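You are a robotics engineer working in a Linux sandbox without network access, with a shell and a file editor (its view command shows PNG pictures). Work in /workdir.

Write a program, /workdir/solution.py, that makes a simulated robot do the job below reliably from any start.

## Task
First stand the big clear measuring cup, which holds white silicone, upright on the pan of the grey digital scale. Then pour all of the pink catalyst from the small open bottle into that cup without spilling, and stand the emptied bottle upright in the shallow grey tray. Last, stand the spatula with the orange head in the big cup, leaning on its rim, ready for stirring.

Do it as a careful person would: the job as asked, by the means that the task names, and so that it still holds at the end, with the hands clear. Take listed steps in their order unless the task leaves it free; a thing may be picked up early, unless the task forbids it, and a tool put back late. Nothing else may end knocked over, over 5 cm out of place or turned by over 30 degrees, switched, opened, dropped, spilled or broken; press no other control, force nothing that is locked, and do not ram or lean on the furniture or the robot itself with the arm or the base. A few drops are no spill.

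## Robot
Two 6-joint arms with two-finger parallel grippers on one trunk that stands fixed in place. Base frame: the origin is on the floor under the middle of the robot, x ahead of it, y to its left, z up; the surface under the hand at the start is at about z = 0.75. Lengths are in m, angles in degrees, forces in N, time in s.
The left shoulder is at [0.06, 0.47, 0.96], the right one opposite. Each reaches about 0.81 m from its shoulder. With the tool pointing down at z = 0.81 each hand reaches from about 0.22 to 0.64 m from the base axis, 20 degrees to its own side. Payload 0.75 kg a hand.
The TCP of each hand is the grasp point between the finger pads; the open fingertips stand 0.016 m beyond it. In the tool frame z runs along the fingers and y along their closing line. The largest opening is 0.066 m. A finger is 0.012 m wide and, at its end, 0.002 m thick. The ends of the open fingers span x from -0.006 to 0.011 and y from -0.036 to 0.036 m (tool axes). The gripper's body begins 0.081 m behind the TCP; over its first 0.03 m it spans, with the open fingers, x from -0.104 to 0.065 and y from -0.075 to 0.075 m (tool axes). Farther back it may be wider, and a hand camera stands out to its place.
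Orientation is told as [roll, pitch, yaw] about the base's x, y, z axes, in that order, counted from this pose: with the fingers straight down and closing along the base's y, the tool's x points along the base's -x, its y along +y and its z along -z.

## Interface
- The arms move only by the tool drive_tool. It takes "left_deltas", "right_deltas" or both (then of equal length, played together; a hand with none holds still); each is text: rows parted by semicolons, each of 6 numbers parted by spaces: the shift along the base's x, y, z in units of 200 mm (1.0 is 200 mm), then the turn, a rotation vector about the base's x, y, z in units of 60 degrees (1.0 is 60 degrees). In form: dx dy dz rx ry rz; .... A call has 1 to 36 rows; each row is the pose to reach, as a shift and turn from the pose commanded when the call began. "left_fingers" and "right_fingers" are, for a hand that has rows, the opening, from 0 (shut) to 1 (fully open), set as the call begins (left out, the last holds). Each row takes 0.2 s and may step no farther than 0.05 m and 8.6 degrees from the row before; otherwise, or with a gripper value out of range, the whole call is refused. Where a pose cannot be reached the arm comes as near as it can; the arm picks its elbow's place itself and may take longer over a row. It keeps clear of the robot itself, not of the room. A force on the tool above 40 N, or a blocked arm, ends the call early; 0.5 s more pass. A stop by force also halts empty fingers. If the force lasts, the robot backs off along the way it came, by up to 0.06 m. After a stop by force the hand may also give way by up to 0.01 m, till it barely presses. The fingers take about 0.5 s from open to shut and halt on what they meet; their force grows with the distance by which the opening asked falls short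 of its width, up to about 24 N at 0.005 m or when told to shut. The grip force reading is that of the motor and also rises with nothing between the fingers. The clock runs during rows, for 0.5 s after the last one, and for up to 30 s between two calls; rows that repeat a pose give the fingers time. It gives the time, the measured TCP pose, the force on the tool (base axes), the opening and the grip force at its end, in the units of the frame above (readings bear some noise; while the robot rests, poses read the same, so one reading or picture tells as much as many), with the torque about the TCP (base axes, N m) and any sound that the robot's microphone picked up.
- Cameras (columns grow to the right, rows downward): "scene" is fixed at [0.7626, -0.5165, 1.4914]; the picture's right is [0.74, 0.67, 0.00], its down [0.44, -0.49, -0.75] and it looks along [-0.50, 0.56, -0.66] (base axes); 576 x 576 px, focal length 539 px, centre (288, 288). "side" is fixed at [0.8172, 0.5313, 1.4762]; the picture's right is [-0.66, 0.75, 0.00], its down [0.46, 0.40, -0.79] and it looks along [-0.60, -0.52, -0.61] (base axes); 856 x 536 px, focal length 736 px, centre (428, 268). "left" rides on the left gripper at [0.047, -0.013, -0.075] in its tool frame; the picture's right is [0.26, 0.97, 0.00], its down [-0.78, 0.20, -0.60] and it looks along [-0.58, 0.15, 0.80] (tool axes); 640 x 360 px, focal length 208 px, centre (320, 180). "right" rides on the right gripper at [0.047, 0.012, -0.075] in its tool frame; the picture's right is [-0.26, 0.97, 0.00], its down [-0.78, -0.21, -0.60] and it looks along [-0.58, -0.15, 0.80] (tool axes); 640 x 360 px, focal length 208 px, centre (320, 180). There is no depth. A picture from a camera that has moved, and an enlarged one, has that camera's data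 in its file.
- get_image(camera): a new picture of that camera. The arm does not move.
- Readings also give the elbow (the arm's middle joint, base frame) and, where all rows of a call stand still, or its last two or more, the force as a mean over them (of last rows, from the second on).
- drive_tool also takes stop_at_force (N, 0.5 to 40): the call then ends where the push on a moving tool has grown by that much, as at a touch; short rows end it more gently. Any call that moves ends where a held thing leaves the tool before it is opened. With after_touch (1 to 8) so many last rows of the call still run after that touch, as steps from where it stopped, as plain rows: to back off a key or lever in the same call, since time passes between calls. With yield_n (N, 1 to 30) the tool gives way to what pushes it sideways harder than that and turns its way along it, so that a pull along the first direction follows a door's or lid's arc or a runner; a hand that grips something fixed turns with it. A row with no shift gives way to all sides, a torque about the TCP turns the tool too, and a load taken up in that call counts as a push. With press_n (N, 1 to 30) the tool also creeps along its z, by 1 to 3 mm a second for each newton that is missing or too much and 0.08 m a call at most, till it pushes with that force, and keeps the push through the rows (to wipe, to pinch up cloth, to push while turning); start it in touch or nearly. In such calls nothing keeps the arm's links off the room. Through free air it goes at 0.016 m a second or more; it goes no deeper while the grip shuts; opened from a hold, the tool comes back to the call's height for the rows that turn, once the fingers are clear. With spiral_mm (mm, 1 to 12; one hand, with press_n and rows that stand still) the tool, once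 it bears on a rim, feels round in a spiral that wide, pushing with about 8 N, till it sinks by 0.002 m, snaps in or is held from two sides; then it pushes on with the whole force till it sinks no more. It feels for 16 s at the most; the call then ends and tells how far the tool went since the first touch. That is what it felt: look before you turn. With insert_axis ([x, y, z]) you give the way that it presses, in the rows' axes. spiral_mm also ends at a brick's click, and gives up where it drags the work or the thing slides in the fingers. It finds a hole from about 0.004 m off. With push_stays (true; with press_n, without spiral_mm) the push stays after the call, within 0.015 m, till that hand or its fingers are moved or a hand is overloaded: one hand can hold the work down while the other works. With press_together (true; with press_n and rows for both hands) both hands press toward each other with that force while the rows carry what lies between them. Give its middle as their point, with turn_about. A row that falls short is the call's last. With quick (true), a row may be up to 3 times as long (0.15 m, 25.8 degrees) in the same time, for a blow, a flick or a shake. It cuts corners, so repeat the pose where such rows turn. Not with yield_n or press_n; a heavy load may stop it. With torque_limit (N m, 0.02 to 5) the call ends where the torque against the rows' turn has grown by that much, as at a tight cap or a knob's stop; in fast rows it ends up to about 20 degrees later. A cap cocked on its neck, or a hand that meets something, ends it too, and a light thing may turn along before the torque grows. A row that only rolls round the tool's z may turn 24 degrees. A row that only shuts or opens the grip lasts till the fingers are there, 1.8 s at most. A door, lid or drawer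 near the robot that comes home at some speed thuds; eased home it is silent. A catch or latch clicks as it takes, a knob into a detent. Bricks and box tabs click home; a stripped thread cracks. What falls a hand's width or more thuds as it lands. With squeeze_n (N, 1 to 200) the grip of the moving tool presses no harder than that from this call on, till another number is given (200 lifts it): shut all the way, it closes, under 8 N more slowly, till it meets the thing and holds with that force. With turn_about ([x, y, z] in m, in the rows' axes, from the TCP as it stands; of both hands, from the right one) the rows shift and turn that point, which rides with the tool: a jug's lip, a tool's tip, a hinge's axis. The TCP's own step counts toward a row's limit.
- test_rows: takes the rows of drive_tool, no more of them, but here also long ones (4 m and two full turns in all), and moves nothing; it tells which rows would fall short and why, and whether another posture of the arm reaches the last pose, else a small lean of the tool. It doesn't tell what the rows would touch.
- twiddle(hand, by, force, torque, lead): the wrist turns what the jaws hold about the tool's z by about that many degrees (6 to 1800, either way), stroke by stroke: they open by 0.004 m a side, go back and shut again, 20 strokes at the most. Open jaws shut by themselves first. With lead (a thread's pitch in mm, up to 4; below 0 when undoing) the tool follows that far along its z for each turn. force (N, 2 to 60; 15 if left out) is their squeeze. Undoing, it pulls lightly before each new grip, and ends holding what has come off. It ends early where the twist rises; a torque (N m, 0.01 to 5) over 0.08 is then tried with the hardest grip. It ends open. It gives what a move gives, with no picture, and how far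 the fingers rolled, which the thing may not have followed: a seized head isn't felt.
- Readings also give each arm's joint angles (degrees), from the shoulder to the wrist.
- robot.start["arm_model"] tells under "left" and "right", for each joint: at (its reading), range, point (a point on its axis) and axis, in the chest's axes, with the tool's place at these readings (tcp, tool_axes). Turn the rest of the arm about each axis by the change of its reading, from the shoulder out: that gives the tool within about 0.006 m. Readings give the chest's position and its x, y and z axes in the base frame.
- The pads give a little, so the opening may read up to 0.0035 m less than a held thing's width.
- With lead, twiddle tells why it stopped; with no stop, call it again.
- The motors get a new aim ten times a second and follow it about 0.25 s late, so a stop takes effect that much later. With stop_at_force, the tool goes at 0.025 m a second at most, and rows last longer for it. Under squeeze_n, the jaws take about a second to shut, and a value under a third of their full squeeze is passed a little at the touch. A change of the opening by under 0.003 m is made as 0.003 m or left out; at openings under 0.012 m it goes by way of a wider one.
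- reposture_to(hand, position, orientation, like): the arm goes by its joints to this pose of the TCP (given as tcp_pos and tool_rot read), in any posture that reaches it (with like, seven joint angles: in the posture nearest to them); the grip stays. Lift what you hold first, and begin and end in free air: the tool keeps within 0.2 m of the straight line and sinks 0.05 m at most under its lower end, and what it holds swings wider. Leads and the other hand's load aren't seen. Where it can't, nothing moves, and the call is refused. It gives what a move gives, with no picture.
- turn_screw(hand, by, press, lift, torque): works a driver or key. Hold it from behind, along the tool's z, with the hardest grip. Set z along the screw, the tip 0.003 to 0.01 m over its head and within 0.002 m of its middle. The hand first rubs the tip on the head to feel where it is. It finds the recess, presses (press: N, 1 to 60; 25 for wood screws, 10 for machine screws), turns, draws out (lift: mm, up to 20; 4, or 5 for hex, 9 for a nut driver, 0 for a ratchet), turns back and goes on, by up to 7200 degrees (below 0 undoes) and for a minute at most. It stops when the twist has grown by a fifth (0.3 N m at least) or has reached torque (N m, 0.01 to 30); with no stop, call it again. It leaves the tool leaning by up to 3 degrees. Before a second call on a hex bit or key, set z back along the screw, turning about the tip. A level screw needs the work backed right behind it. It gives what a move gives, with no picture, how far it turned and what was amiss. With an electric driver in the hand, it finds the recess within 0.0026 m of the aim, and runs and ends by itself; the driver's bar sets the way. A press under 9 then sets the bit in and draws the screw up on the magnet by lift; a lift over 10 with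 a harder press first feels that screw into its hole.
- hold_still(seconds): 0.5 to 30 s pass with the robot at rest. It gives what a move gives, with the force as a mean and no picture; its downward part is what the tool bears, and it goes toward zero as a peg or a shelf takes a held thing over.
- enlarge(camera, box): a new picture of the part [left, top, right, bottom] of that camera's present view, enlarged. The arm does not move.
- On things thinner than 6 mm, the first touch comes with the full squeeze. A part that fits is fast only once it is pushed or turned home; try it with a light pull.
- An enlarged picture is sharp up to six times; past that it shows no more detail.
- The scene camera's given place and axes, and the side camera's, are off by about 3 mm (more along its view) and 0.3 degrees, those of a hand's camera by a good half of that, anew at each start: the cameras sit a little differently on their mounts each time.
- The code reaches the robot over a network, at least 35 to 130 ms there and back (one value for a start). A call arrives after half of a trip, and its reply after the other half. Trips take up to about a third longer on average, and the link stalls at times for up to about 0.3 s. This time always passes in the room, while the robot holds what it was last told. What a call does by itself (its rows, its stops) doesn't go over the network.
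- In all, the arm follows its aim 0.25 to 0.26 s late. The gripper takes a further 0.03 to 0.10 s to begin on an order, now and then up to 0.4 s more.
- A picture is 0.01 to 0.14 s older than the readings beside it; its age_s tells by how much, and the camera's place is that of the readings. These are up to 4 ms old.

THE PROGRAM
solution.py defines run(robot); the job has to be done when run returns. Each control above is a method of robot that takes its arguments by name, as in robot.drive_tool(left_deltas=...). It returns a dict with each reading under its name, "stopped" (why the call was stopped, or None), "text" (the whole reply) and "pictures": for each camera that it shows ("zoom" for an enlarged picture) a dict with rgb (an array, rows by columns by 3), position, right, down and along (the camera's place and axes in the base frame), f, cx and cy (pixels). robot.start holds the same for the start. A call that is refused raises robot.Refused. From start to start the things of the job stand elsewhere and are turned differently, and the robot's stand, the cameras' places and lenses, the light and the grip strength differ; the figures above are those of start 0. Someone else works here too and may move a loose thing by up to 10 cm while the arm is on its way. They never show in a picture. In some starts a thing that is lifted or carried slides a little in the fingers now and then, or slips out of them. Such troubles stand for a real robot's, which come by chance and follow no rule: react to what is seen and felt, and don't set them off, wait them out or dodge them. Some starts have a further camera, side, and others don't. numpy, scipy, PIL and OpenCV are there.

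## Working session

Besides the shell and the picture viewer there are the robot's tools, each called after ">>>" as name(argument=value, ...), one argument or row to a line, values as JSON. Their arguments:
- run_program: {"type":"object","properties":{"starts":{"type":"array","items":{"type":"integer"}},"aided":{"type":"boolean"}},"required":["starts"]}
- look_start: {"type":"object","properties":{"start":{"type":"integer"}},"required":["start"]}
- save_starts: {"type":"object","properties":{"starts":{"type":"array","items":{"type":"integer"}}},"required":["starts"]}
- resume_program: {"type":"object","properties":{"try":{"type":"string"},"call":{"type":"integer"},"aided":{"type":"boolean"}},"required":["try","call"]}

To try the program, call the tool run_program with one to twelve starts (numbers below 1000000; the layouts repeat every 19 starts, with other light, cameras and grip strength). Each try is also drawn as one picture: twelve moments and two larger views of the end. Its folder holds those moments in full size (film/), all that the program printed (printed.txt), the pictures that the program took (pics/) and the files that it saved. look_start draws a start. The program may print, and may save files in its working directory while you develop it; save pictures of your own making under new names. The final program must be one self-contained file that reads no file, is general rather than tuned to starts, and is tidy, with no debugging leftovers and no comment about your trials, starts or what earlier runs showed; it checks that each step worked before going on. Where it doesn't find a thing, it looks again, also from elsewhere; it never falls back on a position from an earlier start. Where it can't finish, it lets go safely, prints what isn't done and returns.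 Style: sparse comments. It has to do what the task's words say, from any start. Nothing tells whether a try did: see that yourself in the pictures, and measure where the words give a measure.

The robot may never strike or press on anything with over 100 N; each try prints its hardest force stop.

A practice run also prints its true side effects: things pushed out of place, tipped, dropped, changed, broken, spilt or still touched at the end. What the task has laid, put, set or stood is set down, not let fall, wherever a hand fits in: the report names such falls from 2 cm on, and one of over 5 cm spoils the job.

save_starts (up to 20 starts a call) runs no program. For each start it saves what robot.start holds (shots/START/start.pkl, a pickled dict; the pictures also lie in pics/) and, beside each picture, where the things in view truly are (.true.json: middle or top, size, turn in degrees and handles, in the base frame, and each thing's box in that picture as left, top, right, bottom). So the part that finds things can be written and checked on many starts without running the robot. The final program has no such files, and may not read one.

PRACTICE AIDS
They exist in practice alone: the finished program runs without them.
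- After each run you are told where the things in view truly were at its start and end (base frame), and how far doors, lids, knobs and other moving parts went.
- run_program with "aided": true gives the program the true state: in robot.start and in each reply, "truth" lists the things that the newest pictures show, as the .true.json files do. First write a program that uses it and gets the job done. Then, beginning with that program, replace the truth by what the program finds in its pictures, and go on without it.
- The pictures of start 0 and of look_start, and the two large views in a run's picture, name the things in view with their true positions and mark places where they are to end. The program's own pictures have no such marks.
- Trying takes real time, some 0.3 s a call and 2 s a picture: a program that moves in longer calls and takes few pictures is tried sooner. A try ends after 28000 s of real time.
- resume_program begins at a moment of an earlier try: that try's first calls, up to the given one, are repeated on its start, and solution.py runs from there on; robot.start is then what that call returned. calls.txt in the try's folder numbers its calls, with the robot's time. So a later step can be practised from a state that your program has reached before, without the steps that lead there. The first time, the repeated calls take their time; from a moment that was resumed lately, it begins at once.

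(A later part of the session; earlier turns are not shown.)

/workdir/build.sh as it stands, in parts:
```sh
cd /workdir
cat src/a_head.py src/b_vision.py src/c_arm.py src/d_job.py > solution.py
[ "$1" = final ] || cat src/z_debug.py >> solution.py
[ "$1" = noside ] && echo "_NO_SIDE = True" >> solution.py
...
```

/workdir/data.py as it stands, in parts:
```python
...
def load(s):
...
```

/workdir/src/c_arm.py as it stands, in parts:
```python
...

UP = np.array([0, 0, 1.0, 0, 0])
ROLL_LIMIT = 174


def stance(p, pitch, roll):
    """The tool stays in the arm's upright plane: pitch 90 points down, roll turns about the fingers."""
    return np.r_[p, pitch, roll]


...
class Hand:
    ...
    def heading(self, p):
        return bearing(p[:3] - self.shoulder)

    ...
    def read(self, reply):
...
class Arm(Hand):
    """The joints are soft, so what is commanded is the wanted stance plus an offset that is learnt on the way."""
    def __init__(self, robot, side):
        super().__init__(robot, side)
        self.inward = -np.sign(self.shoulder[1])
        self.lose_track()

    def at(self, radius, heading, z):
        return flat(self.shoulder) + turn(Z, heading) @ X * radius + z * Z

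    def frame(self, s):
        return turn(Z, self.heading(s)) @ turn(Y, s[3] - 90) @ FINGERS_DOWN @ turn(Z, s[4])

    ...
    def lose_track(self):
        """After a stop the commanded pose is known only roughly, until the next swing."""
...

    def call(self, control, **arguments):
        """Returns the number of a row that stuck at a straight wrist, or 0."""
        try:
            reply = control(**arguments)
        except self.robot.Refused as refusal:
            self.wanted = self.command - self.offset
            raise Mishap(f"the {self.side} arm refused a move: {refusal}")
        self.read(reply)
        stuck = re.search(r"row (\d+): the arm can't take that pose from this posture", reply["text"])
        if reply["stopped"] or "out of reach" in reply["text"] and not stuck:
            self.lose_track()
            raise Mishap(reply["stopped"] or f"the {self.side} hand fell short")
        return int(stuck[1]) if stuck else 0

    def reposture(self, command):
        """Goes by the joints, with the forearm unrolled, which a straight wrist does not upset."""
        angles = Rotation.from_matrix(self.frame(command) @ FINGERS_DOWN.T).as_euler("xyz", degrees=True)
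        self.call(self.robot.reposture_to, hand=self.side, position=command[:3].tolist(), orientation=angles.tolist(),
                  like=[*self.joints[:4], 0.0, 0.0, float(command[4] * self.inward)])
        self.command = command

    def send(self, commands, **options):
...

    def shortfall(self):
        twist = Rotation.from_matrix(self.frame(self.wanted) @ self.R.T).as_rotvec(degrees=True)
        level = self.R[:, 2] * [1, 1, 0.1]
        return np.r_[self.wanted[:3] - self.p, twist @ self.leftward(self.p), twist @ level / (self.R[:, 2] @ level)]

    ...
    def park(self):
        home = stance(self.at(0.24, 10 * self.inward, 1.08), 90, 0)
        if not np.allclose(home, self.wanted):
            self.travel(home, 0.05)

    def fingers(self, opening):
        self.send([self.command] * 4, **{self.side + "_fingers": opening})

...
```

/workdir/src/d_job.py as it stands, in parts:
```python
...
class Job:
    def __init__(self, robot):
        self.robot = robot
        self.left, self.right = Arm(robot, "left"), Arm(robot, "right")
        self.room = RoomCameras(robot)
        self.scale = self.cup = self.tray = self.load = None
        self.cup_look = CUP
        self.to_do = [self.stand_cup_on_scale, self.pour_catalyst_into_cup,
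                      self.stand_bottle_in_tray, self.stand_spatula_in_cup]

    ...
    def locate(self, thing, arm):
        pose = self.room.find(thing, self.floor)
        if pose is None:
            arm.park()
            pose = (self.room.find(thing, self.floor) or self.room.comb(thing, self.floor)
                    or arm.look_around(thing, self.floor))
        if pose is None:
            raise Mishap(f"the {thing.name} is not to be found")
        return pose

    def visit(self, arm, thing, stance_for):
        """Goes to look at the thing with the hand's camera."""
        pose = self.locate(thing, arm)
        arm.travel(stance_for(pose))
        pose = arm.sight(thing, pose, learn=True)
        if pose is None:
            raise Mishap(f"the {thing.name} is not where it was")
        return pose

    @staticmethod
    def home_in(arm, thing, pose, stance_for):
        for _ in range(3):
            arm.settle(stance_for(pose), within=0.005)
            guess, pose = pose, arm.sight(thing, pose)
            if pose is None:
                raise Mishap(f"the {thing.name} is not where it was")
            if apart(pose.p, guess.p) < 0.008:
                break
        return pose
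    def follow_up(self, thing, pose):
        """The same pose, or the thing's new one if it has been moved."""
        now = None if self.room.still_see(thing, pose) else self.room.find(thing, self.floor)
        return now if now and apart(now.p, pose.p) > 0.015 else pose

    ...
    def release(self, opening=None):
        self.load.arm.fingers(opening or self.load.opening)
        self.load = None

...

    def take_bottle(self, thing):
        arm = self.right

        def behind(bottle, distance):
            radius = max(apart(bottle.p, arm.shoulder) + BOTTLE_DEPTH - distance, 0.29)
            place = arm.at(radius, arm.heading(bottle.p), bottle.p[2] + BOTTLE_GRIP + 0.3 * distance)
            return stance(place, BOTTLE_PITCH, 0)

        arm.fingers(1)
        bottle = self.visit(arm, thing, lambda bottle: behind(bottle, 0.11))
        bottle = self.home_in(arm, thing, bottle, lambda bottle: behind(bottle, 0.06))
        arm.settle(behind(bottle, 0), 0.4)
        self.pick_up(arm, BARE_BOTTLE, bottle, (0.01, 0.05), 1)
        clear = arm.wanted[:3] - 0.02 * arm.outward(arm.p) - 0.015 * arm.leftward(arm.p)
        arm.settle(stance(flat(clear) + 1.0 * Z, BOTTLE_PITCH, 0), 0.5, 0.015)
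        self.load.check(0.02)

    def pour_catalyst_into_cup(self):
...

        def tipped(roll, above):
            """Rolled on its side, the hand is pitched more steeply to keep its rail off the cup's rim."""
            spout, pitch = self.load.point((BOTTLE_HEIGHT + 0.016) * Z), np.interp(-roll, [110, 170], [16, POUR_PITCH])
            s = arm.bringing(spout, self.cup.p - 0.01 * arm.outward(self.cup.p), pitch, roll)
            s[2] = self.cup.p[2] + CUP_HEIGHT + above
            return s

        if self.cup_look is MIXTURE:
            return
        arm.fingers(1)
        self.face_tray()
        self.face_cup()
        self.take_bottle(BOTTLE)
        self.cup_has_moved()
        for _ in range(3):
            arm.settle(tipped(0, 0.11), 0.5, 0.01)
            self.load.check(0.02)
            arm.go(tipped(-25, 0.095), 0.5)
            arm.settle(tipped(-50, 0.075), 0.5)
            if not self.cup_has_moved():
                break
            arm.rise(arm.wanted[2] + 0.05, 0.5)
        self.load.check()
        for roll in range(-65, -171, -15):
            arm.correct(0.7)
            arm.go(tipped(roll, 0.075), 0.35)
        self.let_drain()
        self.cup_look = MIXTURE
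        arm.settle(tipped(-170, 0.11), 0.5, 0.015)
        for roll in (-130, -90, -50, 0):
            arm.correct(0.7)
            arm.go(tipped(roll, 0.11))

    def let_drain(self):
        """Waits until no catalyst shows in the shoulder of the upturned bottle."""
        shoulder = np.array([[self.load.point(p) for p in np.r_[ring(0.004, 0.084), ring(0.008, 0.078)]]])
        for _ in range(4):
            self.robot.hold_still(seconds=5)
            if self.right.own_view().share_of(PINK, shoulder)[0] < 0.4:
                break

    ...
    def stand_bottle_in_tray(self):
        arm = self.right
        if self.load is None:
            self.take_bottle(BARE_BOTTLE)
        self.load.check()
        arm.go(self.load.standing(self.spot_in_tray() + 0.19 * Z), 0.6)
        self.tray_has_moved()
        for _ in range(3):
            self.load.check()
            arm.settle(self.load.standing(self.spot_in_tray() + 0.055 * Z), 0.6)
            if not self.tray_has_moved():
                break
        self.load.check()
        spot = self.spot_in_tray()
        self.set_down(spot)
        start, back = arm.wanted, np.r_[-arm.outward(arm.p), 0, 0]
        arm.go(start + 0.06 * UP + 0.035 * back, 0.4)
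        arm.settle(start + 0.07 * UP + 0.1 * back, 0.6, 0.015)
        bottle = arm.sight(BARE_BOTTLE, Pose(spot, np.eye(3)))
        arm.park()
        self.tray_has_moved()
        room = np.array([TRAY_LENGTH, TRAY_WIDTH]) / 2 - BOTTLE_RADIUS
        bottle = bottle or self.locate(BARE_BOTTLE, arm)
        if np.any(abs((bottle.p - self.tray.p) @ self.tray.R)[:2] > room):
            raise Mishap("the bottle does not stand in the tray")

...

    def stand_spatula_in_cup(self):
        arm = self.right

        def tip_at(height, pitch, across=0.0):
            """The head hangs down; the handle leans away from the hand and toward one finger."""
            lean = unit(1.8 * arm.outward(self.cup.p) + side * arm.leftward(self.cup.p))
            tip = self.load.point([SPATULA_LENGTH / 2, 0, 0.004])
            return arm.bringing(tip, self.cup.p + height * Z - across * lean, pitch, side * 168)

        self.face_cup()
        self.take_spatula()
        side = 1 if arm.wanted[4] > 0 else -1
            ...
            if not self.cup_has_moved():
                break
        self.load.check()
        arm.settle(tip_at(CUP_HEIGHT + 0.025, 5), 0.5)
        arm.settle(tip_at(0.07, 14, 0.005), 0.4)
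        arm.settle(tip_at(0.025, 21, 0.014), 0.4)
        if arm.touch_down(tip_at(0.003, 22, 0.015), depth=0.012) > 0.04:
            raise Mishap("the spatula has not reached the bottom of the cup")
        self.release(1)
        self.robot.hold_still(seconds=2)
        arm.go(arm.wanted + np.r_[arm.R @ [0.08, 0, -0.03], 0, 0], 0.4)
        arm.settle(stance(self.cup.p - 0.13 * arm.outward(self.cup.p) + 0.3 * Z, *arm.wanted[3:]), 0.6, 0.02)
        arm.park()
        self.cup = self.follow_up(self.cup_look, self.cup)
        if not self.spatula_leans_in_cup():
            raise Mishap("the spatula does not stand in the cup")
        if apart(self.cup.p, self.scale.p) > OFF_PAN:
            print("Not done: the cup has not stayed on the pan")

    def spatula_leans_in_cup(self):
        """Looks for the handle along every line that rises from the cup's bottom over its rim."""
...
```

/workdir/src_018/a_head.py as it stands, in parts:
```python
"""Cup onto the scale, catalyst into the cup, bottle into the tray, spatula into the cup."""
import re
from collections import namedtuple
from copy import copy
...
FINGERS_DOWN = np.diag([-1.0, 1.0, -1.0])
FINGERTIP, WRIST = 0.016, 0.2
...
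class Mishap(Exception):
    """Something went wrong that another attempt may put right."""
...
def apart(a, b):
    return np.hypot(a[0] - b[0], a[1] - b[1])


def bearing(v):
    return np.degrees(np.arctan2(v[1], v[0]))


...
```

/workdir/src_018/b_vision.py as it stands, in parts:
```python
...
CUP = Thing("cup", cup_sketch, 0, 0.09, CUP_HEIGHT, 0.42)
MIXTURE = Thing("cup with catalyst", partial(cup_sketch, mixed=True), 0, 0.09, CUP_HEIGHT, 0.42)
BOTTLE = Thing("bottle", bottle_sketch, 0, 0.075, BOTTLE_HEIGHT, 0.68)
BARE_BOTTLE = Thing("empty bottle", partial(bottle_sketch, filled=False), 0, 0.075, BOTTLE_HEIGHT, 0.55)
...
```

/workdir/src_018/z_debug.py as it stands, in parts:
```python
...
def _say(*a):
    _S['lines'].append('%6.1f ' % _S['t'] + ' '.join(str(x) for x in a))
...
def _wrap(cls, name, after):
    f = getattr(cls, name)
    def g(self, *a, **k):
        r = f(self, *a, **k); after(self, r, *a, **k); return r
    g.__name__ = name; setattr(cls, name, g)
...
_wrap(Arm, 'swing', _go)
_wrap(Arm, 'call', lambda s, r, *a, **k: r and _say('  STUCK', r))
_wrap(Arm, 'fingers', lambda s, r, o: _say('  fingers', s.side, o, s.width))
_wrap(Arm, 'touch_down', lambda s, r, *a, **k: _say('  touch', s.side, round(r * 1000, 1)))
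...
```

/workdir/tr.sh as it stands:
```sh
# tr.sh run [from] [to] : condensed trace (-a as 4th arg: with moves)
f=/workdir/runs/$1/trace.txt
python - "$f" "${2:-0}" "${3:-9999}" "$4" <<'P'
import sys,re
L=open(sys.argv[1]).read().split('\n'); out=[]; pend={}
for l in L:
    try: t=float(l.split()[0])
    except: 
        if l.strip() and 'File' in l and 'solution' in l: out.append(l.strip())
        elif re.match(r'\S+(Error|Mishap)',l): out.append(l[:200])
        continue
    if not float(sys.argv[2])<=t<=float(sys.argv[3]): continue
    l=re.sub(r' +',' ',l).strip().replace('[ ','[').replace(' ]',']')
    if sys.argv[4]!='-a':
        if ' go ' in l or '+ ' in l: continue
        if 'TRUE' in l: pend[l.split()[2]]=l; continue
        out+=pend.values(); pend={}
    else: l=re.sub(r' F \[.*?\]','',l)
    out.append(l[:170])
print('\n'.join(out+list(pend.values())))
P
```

```bash
cd /workdir && python - <<'E'
s=open('src/c_arm.py').read()
s=s.replace("""UP = np.array([0, 0, 1.0, 0, 0])
ROLL_LIMIT = 174
""","""UP, STEEPER = np.eye(5)[2:4]
ROLL_LIMIT, LEAN_LIMIT = 174, 80
""")
s=s.replace("""        self.inward = -np.sign(self.shoulder[1])
        self.lose_track()
""","""        self.inward = -np.sign(self.shoulder[1])
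        self.links = np.linalg.norm(np.diff(robot.start["arm_model"][side]["point"][1::2], axis=0), axis=1)
        self.lose_track()
""")
old=s[s.index("    @staticmethod\n    def feasible"):s.index("    def shortfall")]
new='''    def suits(self, s):
        """Whether the stance is within reach, with the wrist not quite straight."""
        out = apart(s, self.shoulder) - WRIST * np.cos(np.radians(s[3]))
        up = s[2] - self.shoulder[2] + WRIST * np.sin(np.radians(s[3]))
        span, lean = np.hypot(out, up), bearing([up, out])
        if span > 0.99 * self.links.sum():
            return False
        upper, fore = np.degrees(np.arccos((span ** 2 + self.links ** 2 - self.links[::-1] ** 2) / (2 * span * self.links)))
        return lean - upper < LEAN_LIMIT and abs(s[3] + 90 - lean - fore) > 3

    def feasible(self, s):
        """Keeps a command off the robot's own deck, and changes its pitch as little as the arm needs."""
        nearest = np.interp(s[2], [0.815, 0.865, 0.9], [0.255 + 0.03 * np.cos(np.radians(s[3])), 0.2, 0])
        s = np.r_[max(s[0], nearest), s[1:4], np.clip(s[4], -ROLL_LIMIT, ROLL_LIMIT)]
        options = (s + change * STEEPER for change in sorted(np.arange(-25, 8, 0.5), key=abs))
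        return next(filter(self.suits, options), s)

    def want(self, s):
        """Takes the stance as the wanted one, and returns the command for it."""
        command = self.feasible(s + self.offset)
        self.wanted = stance(s[:3], command[3] - self.offset[3], s[4])
        return command

    def swing(self, s):
        self.reposture(self.want(s))

    def go(self, s, pace=1.0):
        """Moves smoothly, on a path that is straight in radius, heading and height."""
        a, b = (np.r_[apart(c, self.shoulder), self.heading(c), c[2:]] for c in (self.command, self.want(s)))
        length = np.linalg.norm([b[0] - a[0], b[2] - a[2], np.radians(b[1] - a[1]) * max(a[0], b[0])])
        turning = abs(b[1] - a[1]) + np.linalg.norm(b[3:] - a[3:])
        shares = np.linspace(0, 1, int(max(length / 0.025, turning / 4) / pace) + 3)[1:]
        path = a + np.outer(shares ** 2 * (3 - 2 * shares), b - a)
        self.send([self.feasible(stance(self.at(*c[:3]), *c[3:])) for c in path])

'''
s=s.replace(old,new)
open('src/c_arm.py','w').write(s)

s=open('src/d_job.py').read()
s=s.replace("""        self.cup_look = CUP
""","""        self.cup_look, self.bottle_look, self.spatula_put_in = CUP, BOTTLE, False
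""")
s=s.replace("""        if self.cup_look is MIXTURE:
            return
        arm.fingers(1)
""","""        arm.fingers(1)
""")
s=s.replace("def take_bottle(self, thing):\n        arm = self.right\n","def take_bottle(self):\n        arm, thing = self.right, self.bottle_look\n")
s=s.replace("self.take_bottle(BOTTLE)","self.take_bottle()").replace("self.take_bottle(BARE_BOTTLE)","self.take_bottle()")
s=s.replace("""            arm.go(tipped(roll, 0.075), 0.35)
        self.let_drain()
        self.cup_look = MIXTURE
""","""            arm.go(tipped(roll, 0.075), 0.35)
            if roll < -100:
                self.cup_look, self.bottle_look = MIXTURE, BARE_BOTTLE
        self.let_drain()
""")
s=s.replace("""    def stand_spatula_in_cup(self):
        arm = self.right

        def tip_at""","""    def put_spatula_in(self):
        arm = self.right

        def tip_at""")
s=s.replace("""        self.release(1)
""","""        self.release(1)
        self.spatula_put_in = True
""")
s=s.replace("""        arm.park()
        self.cup = self.follow_up(self.cup_look, self.cup)
        if not self.spatula_leans_in_cup():
            raise Mishap("the spatula does not stand in the cup")
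""","""        arm.park()

    def stand_spatula_in_cup(self):
        if not self.spatula_put_in:
            self.put_spatula_in()
        self.cup = self.follow_up(self.cup_look, self.cup)
        if not self.spatula_leans_in_cup():
            self.spatula_put_in = False
            raise Mishap("the spatula does not stand in the cup")
""")
open('src/d_job.py','w').write(s)
E
cat src/a_head.py src/b_vision.py src/c_arm.py > solution.py; cat >> solution.py <<'E'
def run(robot):
    a=Arm(robot,'right'); a.command=np.array([0.393,0.047,1.023,23,-169.]); a.offset=np.array([.003,0,.001,1,-1]); a.wanted=a.command-a.offset
    call=a.call
    def logged(c,**k):
        try: r=call(c,**k)
        except Mishap as m: print('MISHAP',m); r=0
        print(np.round(a.joints)[[4,5]],end=' '); return r
    a.call=logged
    A,B=stance([0.282,-0.067,1.075],22,-168),stance([0.39,0.047,1.022],22,-168)
    rng=np.random.default_rng(1)
    for k in range(24):
        for s in (A,B):
            s=s+np.r_[rng.uniform(-.01,.01,2),rng.uniform(0,.02),rng.uniform(-5,3),rng.uniform(0,40)]
            a.go(s,rng.uniform(.35,1))
        if k%6==5: a.swing(A+np.r_[0,0,0,20,0]); print()
E
```

```text
(no output)
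```

>>> resume_program(
  try="030_start60",
  call=221,
)

```text
start 60: the program ran to its end; ended at 460 s after 52 calls; force stops 0; side effects: none; picture: runs/034_start60/film.png
truly, at the start (base frame, m): big measuring cup middle [0.283, 0.321, 0.811], turned -17.0 degrees; scale pan top [0.342, 0.05, 0.775], turned -88.0 degrees; catalyst bottle middle [0.47, -0.04, 0.804], turned -135.0 degrees; drying tray middle [0.298, -0.126, 0.761], turned -1.0 degrees; mixing spatula middle [0.361, -0.346, 0.754], turned 65.0 degrees; scale tare key middle [0.251, 0.003, 0.772], slid to -0.0 (shut 0.0, open 0.002); scale power key middle [0.251, 0.097, 0.772], slid to -0.0 (shut 0.0, open 0.002); digital scale middle [0.32, 0.05, 0.762], turned -90.0 degrees; silicone can cap middle [0.56, -0.286, 0.92], turned -82.0 degrees
truly, at the end (base frame, m): big measuring cup middle [0.345, 0.047, 0.836], turned -29.0 degrees; scale pan top [0.342, 0.05, 0.775], turned -88.0 degrees; catalyst bottle middle [0.298, -0.138, 0.808], turned -135.0 degrees; drying tray middle [0.3, -0.124, 0.761], turned -1.0 degrees; mixing spatula middle [0.368, 0.06, 0.874], turned -150.0 degrees; scale tare key middle [0.251, 0.003, 0.772], slid to -0.0 (shut 0.0, open 0.002); digital scale middle [0.32, 0.05, 0.762], turned -90.0 degrees; scale power key middle [0.251, 0.097, 0.772], slid to -0.0 (shut 0.0, open 0.002); silicone can cap middle [0.56, -0.286, 0.92], turned -82.0 degrees; microfibre cloth middle [0.515, 0.568, 0.761], its own corners [[0.439, 0.651, 0.753], [0.435, 0.641, 0.759], [0.423, 0.636, 0.762], [0.445, 0.652, 0.77]], 27% lying open; catalyst bottle cap middle [0.53, -0.19, 0.757], turned -90.0 degrees; notebook middle [0.265, 0.735,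 0.756], turned 7.0 degrees; can of silicone middle [0.565, -0.318, 0.843], turned -82.0 degrees
truly, parts that move: scale tare key slides from 0 (shut) to 2 (open) mm: -0 at the start, -0 to -0 on the way, -0 at the end; scale power key slides from 0 (shut) to 2 (open) mm: -0 at the start, -0 to -0 on the way, -0 at the end
[-4.  5.] [ 1. -7.] [ 2. -4.] [ 4. -4.] [ 4. -5.] [-1.  3.] [ 4. -5.] [ 1. -4.] [-1.  5.] [-1.  4.] [-5.  4.] [0. 6.] [-1. 32.] 
[-0. -4.] [ 0. -4.] [ 2. -4.] [-1. -8.] [-3.  4.] [-3. -3.] [-0. -6.] [ 3. -4.] [-2.  3.] [-3. -4.] [-1.  6.] [-7. -3.] [ 1. 32.] 
[2. 5.] [-1.  4.] [-1.  5.] [-4. -3.] [-3.  4.] [ 2. -3.] [-2.  5.] [2. 4.] [ 1. -4.] [ 0. -3.] [ 7. -3.] [-2.  4.] [ 0. 32.] 
[-2.  4.] [1. 4.] [-1.  4.] [-1.  5.] [-1.  4.] [-5.  3.] [-0. -3.] [-2.  4.] [-1.  6.] [-4.  4.] [ 2. -5.] [-1.  3.] [-0. 33.]
```

```bash
cd /workdir && python - <<'E'
s=open('src/c_arm.py').read()
old=s[s.index("    def call(self"):s.index("    def suits")]
new='''    def call(self, control, **arguments):
        try:
            reply = control(**arguments)
        except self.robot.Refused as refusal:
            self.wanted = self.command - self.offset
            raise Mishap(f"the {self.side} arm refused a move: {refusal}")
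        self.read(reply)
        if reply["stopped"] or "out of reach" in reply["text"]:
            self.lose_track()
            raise Mishap(reply["stopped"] or f"the {self.side} hand fell short")

    def send(self, commands, **options):
        for first in range(0, len(commands), 36):
            part, back = commands[first:first + 36], self.frame(self.command).T
            rows = [np.r_[(s[:3] - self.command[:3]) / 0.2,
                          Rotation.from_matrix(self.frame(s) @ back).as_rotvec(degrees=True) / 60] for s in part]
            text = "; ".join(" ".join(f"{value:.6f}" for value in row) for row in rows)
            self.call(self.robot.drive_tool, **{self.side + "_deltas": text}, **options)
            self.command = part[-1]

'''
s=s.replace(old,new)
s=s.replace("""    def swing(self, s):
        self.reposture(self.want(s))
""","""    def swing(self, s):
        \"\"\"Goes by the joints, with the forearm unrolled.\"\"\"
        command = self.want(s)
        angles = Rotation.from_matrix(self.frame(command) @ FINGERS_DOWN.T).as_euler("xyz", degrees=True)
        self.call(self.robot.reposture_to, hand=self.side, position=command[:3].tolist(), orientation=angles.tolist(),
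                  like=[*self.joints[:4], 0.0, 0.0, float(command[4] * self.inward)])
        self.command = command
""")
s=s.replace("""        upper, fore = np.degrees(np.arccos((span ** 2 + self.links ** 2 - self.links[::-1] ** 2) / (2 * span * self.links)))
""","""        cosines = (span ** 2 + self.links ** 2 - self.links[::-1] ** 2) / (2 * span * self.links)
        upper, fore = np.degrees(np.arccos(np.minimum(cosines, 1)))
""")
open('src/c_arm.py','w').write(s)
s=open('src/a_head.py').read().replace("import re\n","")
open('src/a_head.py','w').write(s)
s=open('src/z_debug.py').read().replace("_wrap(Arm, 'call', lambda s, r, *a, **k: r and _say('  STUCK', r))\n","")
open('src/z_debug.py','w').write(s)
E
sh build.sh; cat > t_rows.py <<'E'
from vt import *
import pickle
np.set_printoptions(suppress=True,precision=3,linewidth=200)
class R: start=pickle.load(open('shots/0/start.pkl','rb'))
a=Arm(R,'right'); rng=np.random.default_rng(0); bad=0; uns=0; worst=(0,0); N=1500
def rnd():
    while 1:
        s=stance(a.at(rng.uniform(.22,.78),rng.uniform(0,65),rng.uniform(.77,1.13)),rng.choice([rng.uniform(0,45),90]),rng.uniform(-170,170))
        if a.suits(a.feasible(s)): return s
def send(cs):
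    global bad,uns,worst
    cs=[a.command]+cs
    d=max(np.linalg.norm(p[:3]-q[:3]) for p,q in zip(cs,cs[1:])); t=max(np.degrees(Rotation.from_matrix(a.frame(p)@a.frame(q).T).magnitude()) for p,q in zip(cs,cs[1:]))
    worst=(max(worst[0],d),max(worst[1],t))
    if d>.05 or t>8.6:
        bad+=1
        if bad<6: print(cs[0],cs[-1],round(d,3),round(t,1))
    uns+=not all(map(a.suits,cs))
a.send=send; a.offset=np.zeros(5)
for k in range(N):
    s=rnd(); a.command=a.feasible(s); e=rnd()
    if k%2: e=s+(e-s)*rng.uniform(0,.3)
    a.go(e)
print(bad,uns,worst)
for r in (.55,.58,.6,.62,.65,.68): print(r,[a.feasible(stance(a.at(r,10,z),90,0))[3] for z in (.766,.82,.9,.94)])
E
python t_rows.py
```

```text
1160 solution.pyTraceback (most recent call last):
  File "/workdir/t_rows.py", line 5, in <module>
    a=Arm(R,'right'); rng=np.random.default_rng(0); bad=0; uns=0; worst=(0,0); N=1500
      ^^^
NameError: name 'Arm' is not defined
```

```bash
cd /workdir && cat vt.py | head -8; sed -i 's/^import pickle$/import pickle\nexec(open("src\/c_arm.py").read())/' t_rows.py; python t_rows.py
```

```text
import sys,time
exec(open('/workdir/src/a_head.py').read()); exec(open('/workdir/src/b_vision.py').read())
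import util
from data import *
NAMES={'cup':'big measuring cup','bottle':'catalyst bottle','scale':'digital scale','tray':'drying tray','spatula':'mixing spatula'}
def true_pose(thing,th):
    t=th[NAMES[thing.name]]
    R=turn(Z,t['yaw']+(90 if thing is SCALE else 0))
0 0 (np.float64(0.03489253813638357), np.float64(7.37784942226508))
0.55 [np.float64(90.0), np.float64(90.0), np.float64(90.0), np.float64(90.0)]
0.58 [np.float64(90.0), np.float64(90.0), np.float64(90.0), np.float64(87.5)]
0.6 [np.float64(89.0), np.float64(89.0), np.float64(85.0), np.float64(82.0)]
0.62 [np.float64(83.0), np.float64(83.0), np.float64(79.5), np.float64(76.5)]
0.65 [np.float64(74.0), np.float64(74.5), np.float64(71.0), np.float64(68.0)]
0.68 [np.float64(90.0), np.float64(65.5), np.float64(90.0), np.float64(90.0)]
```

>>> run_program(
  starts=[69,60,70,71,72,73,74,75],
  aided=true,
)

```text
start 69: the program ran to its end; ended at 297 s after 217 calls; force stops 0; side effects: none; picture: runs/035_start69/film.png
truly, at the start (base frame, m): big measuring cup middle [0.374, 0.285, 0.811], turned -124.0 degrees; scale pan top [0.492, 0.1, 0.775], turned -88.0 degrees; catalyst bottle middle [0.534, -0.045, 0.804], turned -112.0 degrees; drying tray middle [0.381, -0.092, 0.761], turned -177.0 degrees; mixing spatula middle [0.532, -0.301, 0.754], turned -127.0 degrees; scale power key middle [0.401, 0.147, 0.772], slid to -0.0 (shut 0.0, open 0.002); scale tare key middle [0.401, 0.053, 0.772], slid to -0.0 (shut 0.0, open 0.002); digital scale middle [0.47, 0.1, 0.762], turned -90.0 degrees
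truly, at the end (base frame, m): big measuring cup middle [0.495, 0.095, 0.836], turned -123.0 degrees; scale pan top [0.492, 0.1, 0.775], turned -88.0 degrees; catalyst bottle middle [0.376, -0.09, 0.808], turned -107.0 degrees; drying tray middle [0.383, -0.089, 0.761], turned -177.0 degrees; mixing spatula middle [0.494, 0.121, 0.875], turned -93.0 degrees; hot glue stick middle [0.38, -0.575, 0.755], turned -15.0 degrees; hot glue stick middle [0.37, -0.605, 0.755], turned -2.0 degrees; used stick with cured rubber on it middle [0.5, -0.6, 0.751], turned -78.0 degrees; scale power key middle [0.401, 0.147, 0.772], slid to -0.0 (shut 0.0, open 0.002)
truly, parts that move: scale power key slides from 0 (shut) to 2 (open) mm: -0 at the start, -0 to -0 on the way, -0 at the end; scale tare key slides from 0 (shut) to 2 (open) mm: -0 at the start, -0 to -0 on the way, -0 at the end
t 296.1 real 952 pics 71 done 4 []

start 60: the program ran to its end; ended at 319 s after 223 calls; force stops 0; side effects: none; picture: runs/035_start60/film.png
truly, at the start (base frame, m): big measuring cup middle [0.283, 0.321, 0.811], turned -17.0 degrees; scale pan top [0.342, 0.05, 0.775], turned -88.0 degrees; catalyst bottle middle [0.47, -0.04, 0.804], turned -135.0 degrees; drying tray middle [0.298, -0.126, 0.761], turned -1.0 degrees; mixing spatula middle [0.361, -0.346, 0.754], turned 65.0 degrees; scale tare key middle [0.251, 0.003, 0.772], slid to -0.0 (shut 0.0, open 0.002); scale power key middle [0.251, 0.097, 0.772], slid to -0.0 (shut 0.0, open 0.002); digital scale middle [0.32, 0.05, 0.762], turned -90.0 degrees; silicone can cap middle [0.56, -0.286, 0.92], turned -82.0 degrees
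truly, at the end (base frame, m): big measuring cup middle [0.345, 0.045, 0.836], turned -31.0 degrees; scale pan top [0.342, 0.05, 0.775], turned -88.0 degrees; catalyst bottle middle [0.3, -0.137, 0.808], turned -126.0 degrees; drying tray middle [0.299, -0.125, 0.761], turned -1.0 degrees; mixing spatula middle [0.366, 0.059, 0.874], turned -146.0 degrees; silicone can cap middle [0.56, -0.286, 0.92], turned -82.0 degrees; can of silicone middle [0.565, -0.318, 0.843], turned -82.0 degrees; small measuring cup middle [0.53, -0.475, 0.788], turned -70.0 degrees; hot glue stick middle [0.23, -0.625, 0.755], turned -15.0 degrees; used stick with cured rubber on it middle [0.35, -0.65, 0.751], turned -78.0 degrees; hot glue stick middle [0.22, -0.655, 0.755], turned -2.0 degrees; microfibre cloth middle [0.515, 0.568, 0.761], its own corners [[0.439, 0.651, 0.753], [0.435, 0.641, 0.759], [0.423, 0.636, 0.762], [0.445, 0.652, 0.77]], 27% lying open; wooden mixing stick middle [0.634, -0.485, 0.827], turned -164.0 degrees; wooden mixing stick middle [0.651, -0.448, 0.827], turned 102.0 degrees; notebook middle [0.265, 0.735, 0.756], turned 7.0 degrees
truly, parts that move: scale tare key slides from 0 (shut) to 2 (open) mm: -0 at the start, -0 to -0 on the way, -0 at the end; scale power key slides from 0 (shut) to 2 (open) mm: -0 at the start, -0 to -0 on the way, -0 at the end
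t 318.7 real 868 pics 73 done 4 ['315.9 MISHAP stopped in row 4 (right hand): the arm was bloc']

start 70: the program ran to its end; ended at 387 s after 287 calls; force stops 0; side effects: none; picture: runs/035_start70/film.png
truly, at the start (base frame, m): big measuring cup middle [0.497, 0.342, 0.811], turned 44.0 degrees; scale pan top [0.442, 0.1, 0.775], turned -88.0 degrees; catalyst bottle middle [0.542, -0.132, 0.804], turned -103.0 degrees; drying tray middle [0.322, -0.083, 0.761], turned 15.0 degrees; mixing spatula middle [0.393, -0.338, 0.754], turned -36.0 degrees; scale power key middle [0.351, 0.147, 0.772], slid to -0.0 (shut 0.0, open 0.002); scale tare key middle [0.351, 0.053, 0.772], slid to -0.0 (shut 0.0, open 0.002); digital scale middle [0.42, 0.1, 0.762], turned -90.0 degrees
truly, at the end (base frame, m): big measuring cup middle [0.445, 0.095, 0.836], turned 11.0 degrees; scale pan top [0.442, 0.1, 0.775], turned -88.0 degrees; catalyst bottle middle [0.32, -0.082, 0.808], turned -87.0 degrees; drying tray middle [0.323, -0.082, 0.761], turned 15.0 degrees; mixing spatula middle [0.448, 0.12, 0.875], turned -97.0 degrees; hot glue stick middle [0.33, -0.575, 0.755], turned -15.0 degrees; hot glue stick middle [0.32, -0.605, 0.755], turned -2.0 degrees; used stick with cured rubber on it middle [0.45, -0.6, 0.751], turned -78.0 degrees; scale power key middle [0.351, 0.147, 0.772], slid to -0.0 (shut 0.0, open 0.002); silicone can cap middle [0.66, -0.236, 0.92], turned -82.0 degrees; small measuring cup middle [0.63, -0.425, 0.788], turned -70.0 degrees
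truly, parts that move: scale power key slides from 0 (shut) to 2 (open) mm: -0 at the start, -0 to -0 on the way, -0 at the end; scale tare key slides from 0 (shut) to 2 (open) mm: -0 at the start, -0 to -0 on the way, -0 at the end; glue gun trigger turns from 0 (shut) to 20 (open) degrees: -0 at the start, -0 to -0 on the way, -0 at the end
t 386.4 real 1144 pics 84 done 4 ['241.2 MISHAP stopped in row 5 (right hand): the held thing l', '274.6 spatula has slid in the fingers']

start 71: the program ran to its end; ended at 315 s after 233 calls; force stops 0; side effects: none; picture: runs/035_start71/film.png
truly, at the start (base frame, m): big measuring cup middle [0.396, 0.301, 0.811], turned -17.0 degrees; scale pan top [0.442, 0.1, 0.775], turned -88.0 degrees; catalyst bottle middle [0.533, -0.089, 0.804], turned -126.0 degrees; drying tray middle [0.326, -0.078, 0.761], turned 0.0 degrees; mixing spatula middle [0.478, -0.3, 0.754], turned 129.0 degrees; scale power key middle [0.351, 0.147, 0.772], slid to -0.0 (shut 0.0, open 0.002); scale tare key middle [0.351, 0.053, 0.772], slid to -0.0 (shut 0.0, open 0.002); digital scale middle [0.42, 0.1, 0.762], turned -90.0 degrees
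truly, at the end (base frame, m): big measuring cup middle [0.446, 0.089, 0.836], turned -32.0 degrees; scale pan top [0.442, 0.1, 0.775], turned -88.0 degrees; catalyst bottle middle [0.321, -0.077, 0.808], turned -113.0 degrees; drying tray middle [0.327, -0.075, 0.761], turned 0.0 degrees; mixing spatula middle [0.471, 0.099, 0.875], turned -155.0 degrees; hot glue stick middle [0.33, -0.575, 0.755], turned -15.0 degrees; hot glue stick middle [0.32, -0.605, 0.755], turned -2.0 degrees; used stick with cured rubber on it middle [0.45, -0.6, 0.751], turned -78.0 degrees; scale power key middle [0.351, 0.147, 0.772], slid to -0.0 (shut 0.0, open 0.002); silicone can cap middle [0.66, -0.236, 0.92], turned -82.0 degrees; small measuring cup middle [0.63, -0.425, 0.788], turned -70.0 degrees; glue gun trigger middle [0.36, -0.747, 0.766], turned to -0.0 degrees (shut 0.0, open 20.0)
truly, parts that move: scale power key slides from 0 (shut) to 2 (open) mm: -0 at the start, -0 to -0 on the way, -0 at the end; scale tare key slides from 0 (shut) to 2 (open) mm: -0 at the start, -0 to -0 on the way, -0 at the end; glue gun trigger turns from 0 (shut) to 20 (open) degrees: -0 at the start, -0 to -0 on the way, -0 at the end; degasser door turns from 0 (shut) to 105 (open) degrees: 0 at the start, 0 to 0 on the way, 0 at the end
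t 315.0 real 977 pics 73 done 4 ['215.5 spatula is not where it was']

start 72: the program ran to its end; ended at 307 s after 222 calls; force stops 0; side effects: none; picture: runs/035_start72/film.png
truly, at the start (base frame, m): big measuring cup middle [0.432, 0.336, 0.811], turned -102.0 degrees; scale pan top [0.442, 0.05, 0.775], turned -88.0 degrees; catalyst bottle middle [0.471, -0.156, 0.804], turned -107.0 degrees; drying tray middle [0.286, -0.163, 0.761], turned -91.0 degrees; mixing spatula middle [0.481, -0.298, 0.754], turned 8.0 degrees; scale power key middle [0.351, 0.097, 0.772], slid to -0.0 (shut 0.0, open 0.002); scale tare key middle [0.351, 0.003, 0.772], slid to -0.0 (shut 0.0, open 0.002); digital scale middle [0.42, 0.05, 0.762], turned -90.0 degrees
truly, at the end (base frame, m): big measuring cup middle [0.447, 0.042, 0.836], turned -128.0 degrees; scale pan top [0.442, 0.05, 0.775], turned -88.0 degrees; catalyst bottle middle [0.3, -0.161, 0.808], turned -87.0 degrees; drying tray middle [0.288, -0.161, 0.761], turned -91.0 degrees; mixing spatula middle [0.45, 0.068, 0.874], turned -96.0 degrees; hot glue stick middle [0.33, -0.625, 0.755], turned -15.0 degrees; hot glue stick middle [0.32, -0.655, 0.755], turned -2.0 degrees; used stick with cured rubber on it middle [0.45, -0.65, 0.751], turned -78.0 degrees; silicone can cap middle [0.66, -0.286, 0.92], turned -82.0 degrees; small measuring cup middle [0.63, -0.475, 0.788], turned -70.0 degrees; notebook middle [0.365, 0.735, 0.756], turned 7.0 degrees; can of silicone middle [0.665, -0.318, 0.843], turned -82.0 degrees
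truly, parts that move: scale power key slides from 0 (shut) to 2 (open) mm: -0 at the start, -0 to -0 on the way, -0 at the end; scale tare key slides from 0 (shut) to 2 (open) mm: -0 at the start, -0 to -0 on the way, -0 at the end
t 306.1 real 940 pics 72 done 4 []

start 73: the program ran to its end; ended at 300 s after 220 calls; force stops 0; side effects: none; picture: runs/035_start73/film.png
truly, at the start (base frame, m): big measuring cup middle [0.306, 0.301, 0.811], turned 13.0 degrees; scale pan top [0.442, 0.1, 0.775], turned -88.0 degrees; catalyst bottle middle [0.574, -0.036, 0.804], turned 147.0 degrees; drying tray middle [0.32, -0.095, 0.761], turned 157.0 degrees; mixing spatula middle [0.332, -0.315, 0.754], turned -75.0 degrees; scale power key middle [0.351, 0.147, 0.772], slid to -0.0 (shut 0.0, open 0.002); scale tare key middle [0.351, 0.053, 0.772], slid to -0.0 (shut 0.0, open 0.002); digital scale middle [0.42, 0.1, 0.762], turned -90.0 degrees
truly, at the end (base frame, m): big measuring cup middle [0.447, 0.094, 0.836], turned 10.0 degrees; scale pan top [0.442, 0.1, 0.775], turned -88.0 degrees; catalyst bottle middle [0.322, -0.093, 0.808], turned 162.0 degrees; drying tray middle [0.321, -0.093, 0.761], turned 157.0 degrees; mixing spatula middle [0.453, 0.119, 0.874], turned -103.0 degrees; hot glue stick middle [0.33, -0.575, 0.755], turned -15.0 degrees; hot glue stick middle [0.32, -0.605, 0.755], turned -2.0 degrees; used stick with cured rubber on it middle [0.45, -0.6, 0.751], turned -78.0 degrees; scale power key middle [0.351, 0.147, 0.772], slid to -0.0 (shut 0.0, open 0.002); silicone can cap middle [0.66, -0.236, 0.92], turned -82.0 degrees; small measuring cup middle [0.63, -0.425, 0.788], turned -70.0 degrees
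truly, parts that move: scale power key slides from 0 (shut) to 2 (open) mm: -0 at the start, -0 to -0 on the way, -0 at the end; scale tare key slides from 0 (shut) to 2 (open) mm: -0 at the start, -0 to -0 on the way, -0 at the end
t 298.4 real 1002 pics 74 done 4 []

start 74: the program ran to its end; ended at 313 s after 224 calls; force stops 0; side effects: none; picture: runs/035_start74/film.png
truly, at the start (base frame, m): big measuring cup middle [0.315, 0.381, 0.811], turned 43.0 degrees; scale pan top [0.392, 0.1, 0.775], turned -88.0 degrees; catalyst bottle middle [0.491, -0.134, 0.804], turned -101.0 degrees; drying tray middle [0.305, -0.052, 0.761], turned 6.0 degrees; mixing spatula middle [0.436, -0.248, 0.754], turned 23.0 degrees; scale power key middle [0.301, 0.147, 0.772], slid to -0.0 (shut 0.0, open 0.002); scale tare key middle [0.301, 0.053, 0.772], slid to -0.0 (shut 0.0, open 0.002); digital scale middle [0.37, 0.1, 0.762], turned -90.0 degrees; hot glue stick middle [0.28, -0.575, 0.755], turned -15.0 degrees; hot glue stick middle [0.27, -0.605, 0.755], turned -2.0 degrees; used stick with cured rubber on it middle [0.4, -0.6, 0.751], turned -78.0 degrees
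truly, at the end (base frame, m): big measuring cup middle [0.393, 0.088, 0.836], turned 13.0 degrees; scale pan top [0.392, 0.1, 0.775], turned -88.0 degrees; catalyst bottle middle [0.306, -0.065, 0.808], turned -79.0 degrees; drying tray middle [0.307, -0.049, 0.761], turned 6.0 degrees; mixing spatula middle [0.395, 0.113, 0.874], turned -95.0 degrees; hot glue stick middle [0.28, -0.575, 0.755], turned -15.0 degrees; hot glue stick middle [0.27, -0.605, 0.755], turned -2.0 degrees; used stick with cured rubber on it middle [0.4, -0.6, 0.751], turned -78.0 degrees; silicone can cap middle [0.61, -0.236, 0.92], turned -82.0 degrees; small measuring cup middle [0.58, -0.425, 0.788], turned -70.0 degrees; scale power key middle [0.301, 0.147, 0.772], slid to -0.0 (shut 0.0, open 0.002); can of silicone middle [0.615, -0.268, 0.843], turned -82.0 degrees; glue gun trigger middle [0.31, -0.747, 0.766], turned to -0.0 degrees (shut 0.0, open 20.0)
truly, parts that move: scale power key slides from 0 (shut) to 2 (open) mm: -0 at the start, -0 to -0 on the way, -0 at the end; scale tare key slides from 0 (shut) to 2 (open) mm: -0 at the start, -0 to -0 on the way, -0 at the end; glue gun trigger turns from 0 (shut) to 20 (open) degrees: -0 at the start, -0 to -0 on the way, -0 at the end
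t 312.9 real 1042 pics 74 done 4 []

start 75: the program ran to its end; ended at 334 s after 234 calls; force stops 0; side effects: none; picture: runs/035_start75/film.png
truly, at the start (base frame, m): big measuring cup middle [0.433, 0.278, 0.811], turned 108.0 degrees; scale pan top [0.442, 0.1, 0.775], turned -88.0 degrees; catalyst bottle middle [0.562, -0.004, 0.804], turned -70.0 degrees; drying tray middle [0.32, -0.103, 0.761], turned -162.0 degrees; mixing spatula middle [0.362, -0.289, 0.754], turned 179.0 degrees; scale power key middle [0.351, 0.147, 0.772], slid to -0.0 (shut 0.0, open 0.002); scale tare key middle [0.351, 0.053, 0.772], slid to -0.0 (shut 0.0, open 0.002); digital scale middle [0.42, 0.1, 0.762], turned -90.0 degrees
truly, at the end (base frame, m): big measuring cup middle [0.445, 0.094, 0.836], turned 93.0 degrees; scale pan top [0.442, 0.1, 0.775], turned -88.0 degrees; catalyst bottle middle [0.312, -0.103, 0.808], turned -54.0 degrees; drying tray middle [0.321, -0.101, 0.761], turned -162.0 degrees; mixing spatula middle [0.471, 0.1, 0.875], turned -162.0 degrees; hot glue stick middle [0.33, -0.575, 0.755], turned -15.0 degrees; hot glue stick middle [0.32, -0.605, 0.755], turned -2.0 degrees; used stick with cured rubber on it middle [0.45, -0.6, 0.751], turned -78.0 degrees; scale power key middle [0.351, 0.147, 0.772], slid to -0.0 (shut 0.0, open 0.002); silicone can cap middle [0.66, -0.236, 0.92], turned -82.0 degrees; small measuring cup middle [0.63, -0.425, 0.788], turned -70.0 degrees; glue gun trigger middle [0.36, -0.747, 0.766], turned to -0.0 degrees (shut 0.0, open 20.0)
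truly, parts that move: scale power key slides from 0 (shut) to 2 (open) mm: -0 at the start, -0 to -0 on the way, -0 at the end; scale tare key slides from 0 (shut) to 2 (open) mm: -0 at the start, -0 to -0 on the way, -0 at the end; glue gun trigger turns from 0 (shut) to 20 (open) degrees: -0 at the start, -0 to -0 on the way, -0 at the end
t 332.9 real 1048 pics 78 done 4 ['233.1 spatula is not where it was']
```

```bash
cd /workdir && ls && wc -l src/* && cat build.sh && sh tr.sh 035_start60 305 320 -a | head -80
```

```text
build.sh
cstat.py
data.py
lastlog.sh
my
pics
runs
shots
show.py
show_truth.py
slips.py
solution.py
src
src_013
src_016
src_018
start0
t_block.py
t_bottle.py
t_cal.py
t_cal2.py
t_close.py
t_cup.py
t_empty.py
t_global.py
t_hand.py
t_rows.py
t_single.py
t_touch.py
t_tray.py
t_unwrap.py
t_zfit.py
t_zoom.py
tr.sh
util.py
vt.py
   56 src/a_head.py
  367 src/b_vision.py
  271 src/c_arm.py
  393 src/d_job.py
   27 src/e1.py
   27 src/e2.py
   27 src/e3.py
   29 src/e4.py
   16 src/e5.py
   85 src/m0.py
   73 src/z_debug.py
 1371 total
cd /workdir
cat src/a_head.py src/b_vision.py src/c_arm.py src/d_job.py > solution.py
[ "$1" = final ] || cat src/z_debug.py >> solution.py
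[ "$1" = noside ] && echo "_NO_SIDE = True" >> solution.py
python -c "import ast;ast.parse(open('solution.py').read())"; wc -l solution.py
305.5 TRUE spatula [0.366, 0.059, 0.874] yaw -146.0 tilt 58
305.5 fingers right 1 0.0655
310.8 go r [0.388 0.048 1.025 22. -168.] err [-2.5 6.4 -24.3] off [2. 0. 4. 1. -1.] w 0.0655 q [58 22 0 96 0 -3 -162] #218
314.5 go r [0.277 -0.065 1.079 20. -168.] err [1.9 9.1 -22.8] off [2. 0. 4. 1. -1.] w 0.0655 q [62 -8 0 126 2 -4 -159] #219
315.9 !! drive_tool stopped in row 4 (right hand): the arm was blocked; the commanded pose is now the measured one {}
315.9 MISHAP stopped in row 4 (right hand): the arm was blocked; the commanded pose is now the measured one
318.7 go r [0.296 -0.428 1.08 90. 0.] err [4. 13. -5.8] off [0. 0. 3. 0. 0.] w 0.0655 q [10 -21 0 109 0 94 -1] #221
318.7 fit 72 scene+ cup with catalyst 0.61 seen 1.00 [0.34 0.042 0.779] up [0. 0.] yaw -0
318.7 still cup with catalyst True
318.7 fit 73 scene+ cup with catalyst 0.64 seen 1.00 [0.339 0.042 0.779] up [0. 0.] yaw -0
318.7 share 73 scene+ 1.0
318.7 DONE stand_spatula_in_cup
```

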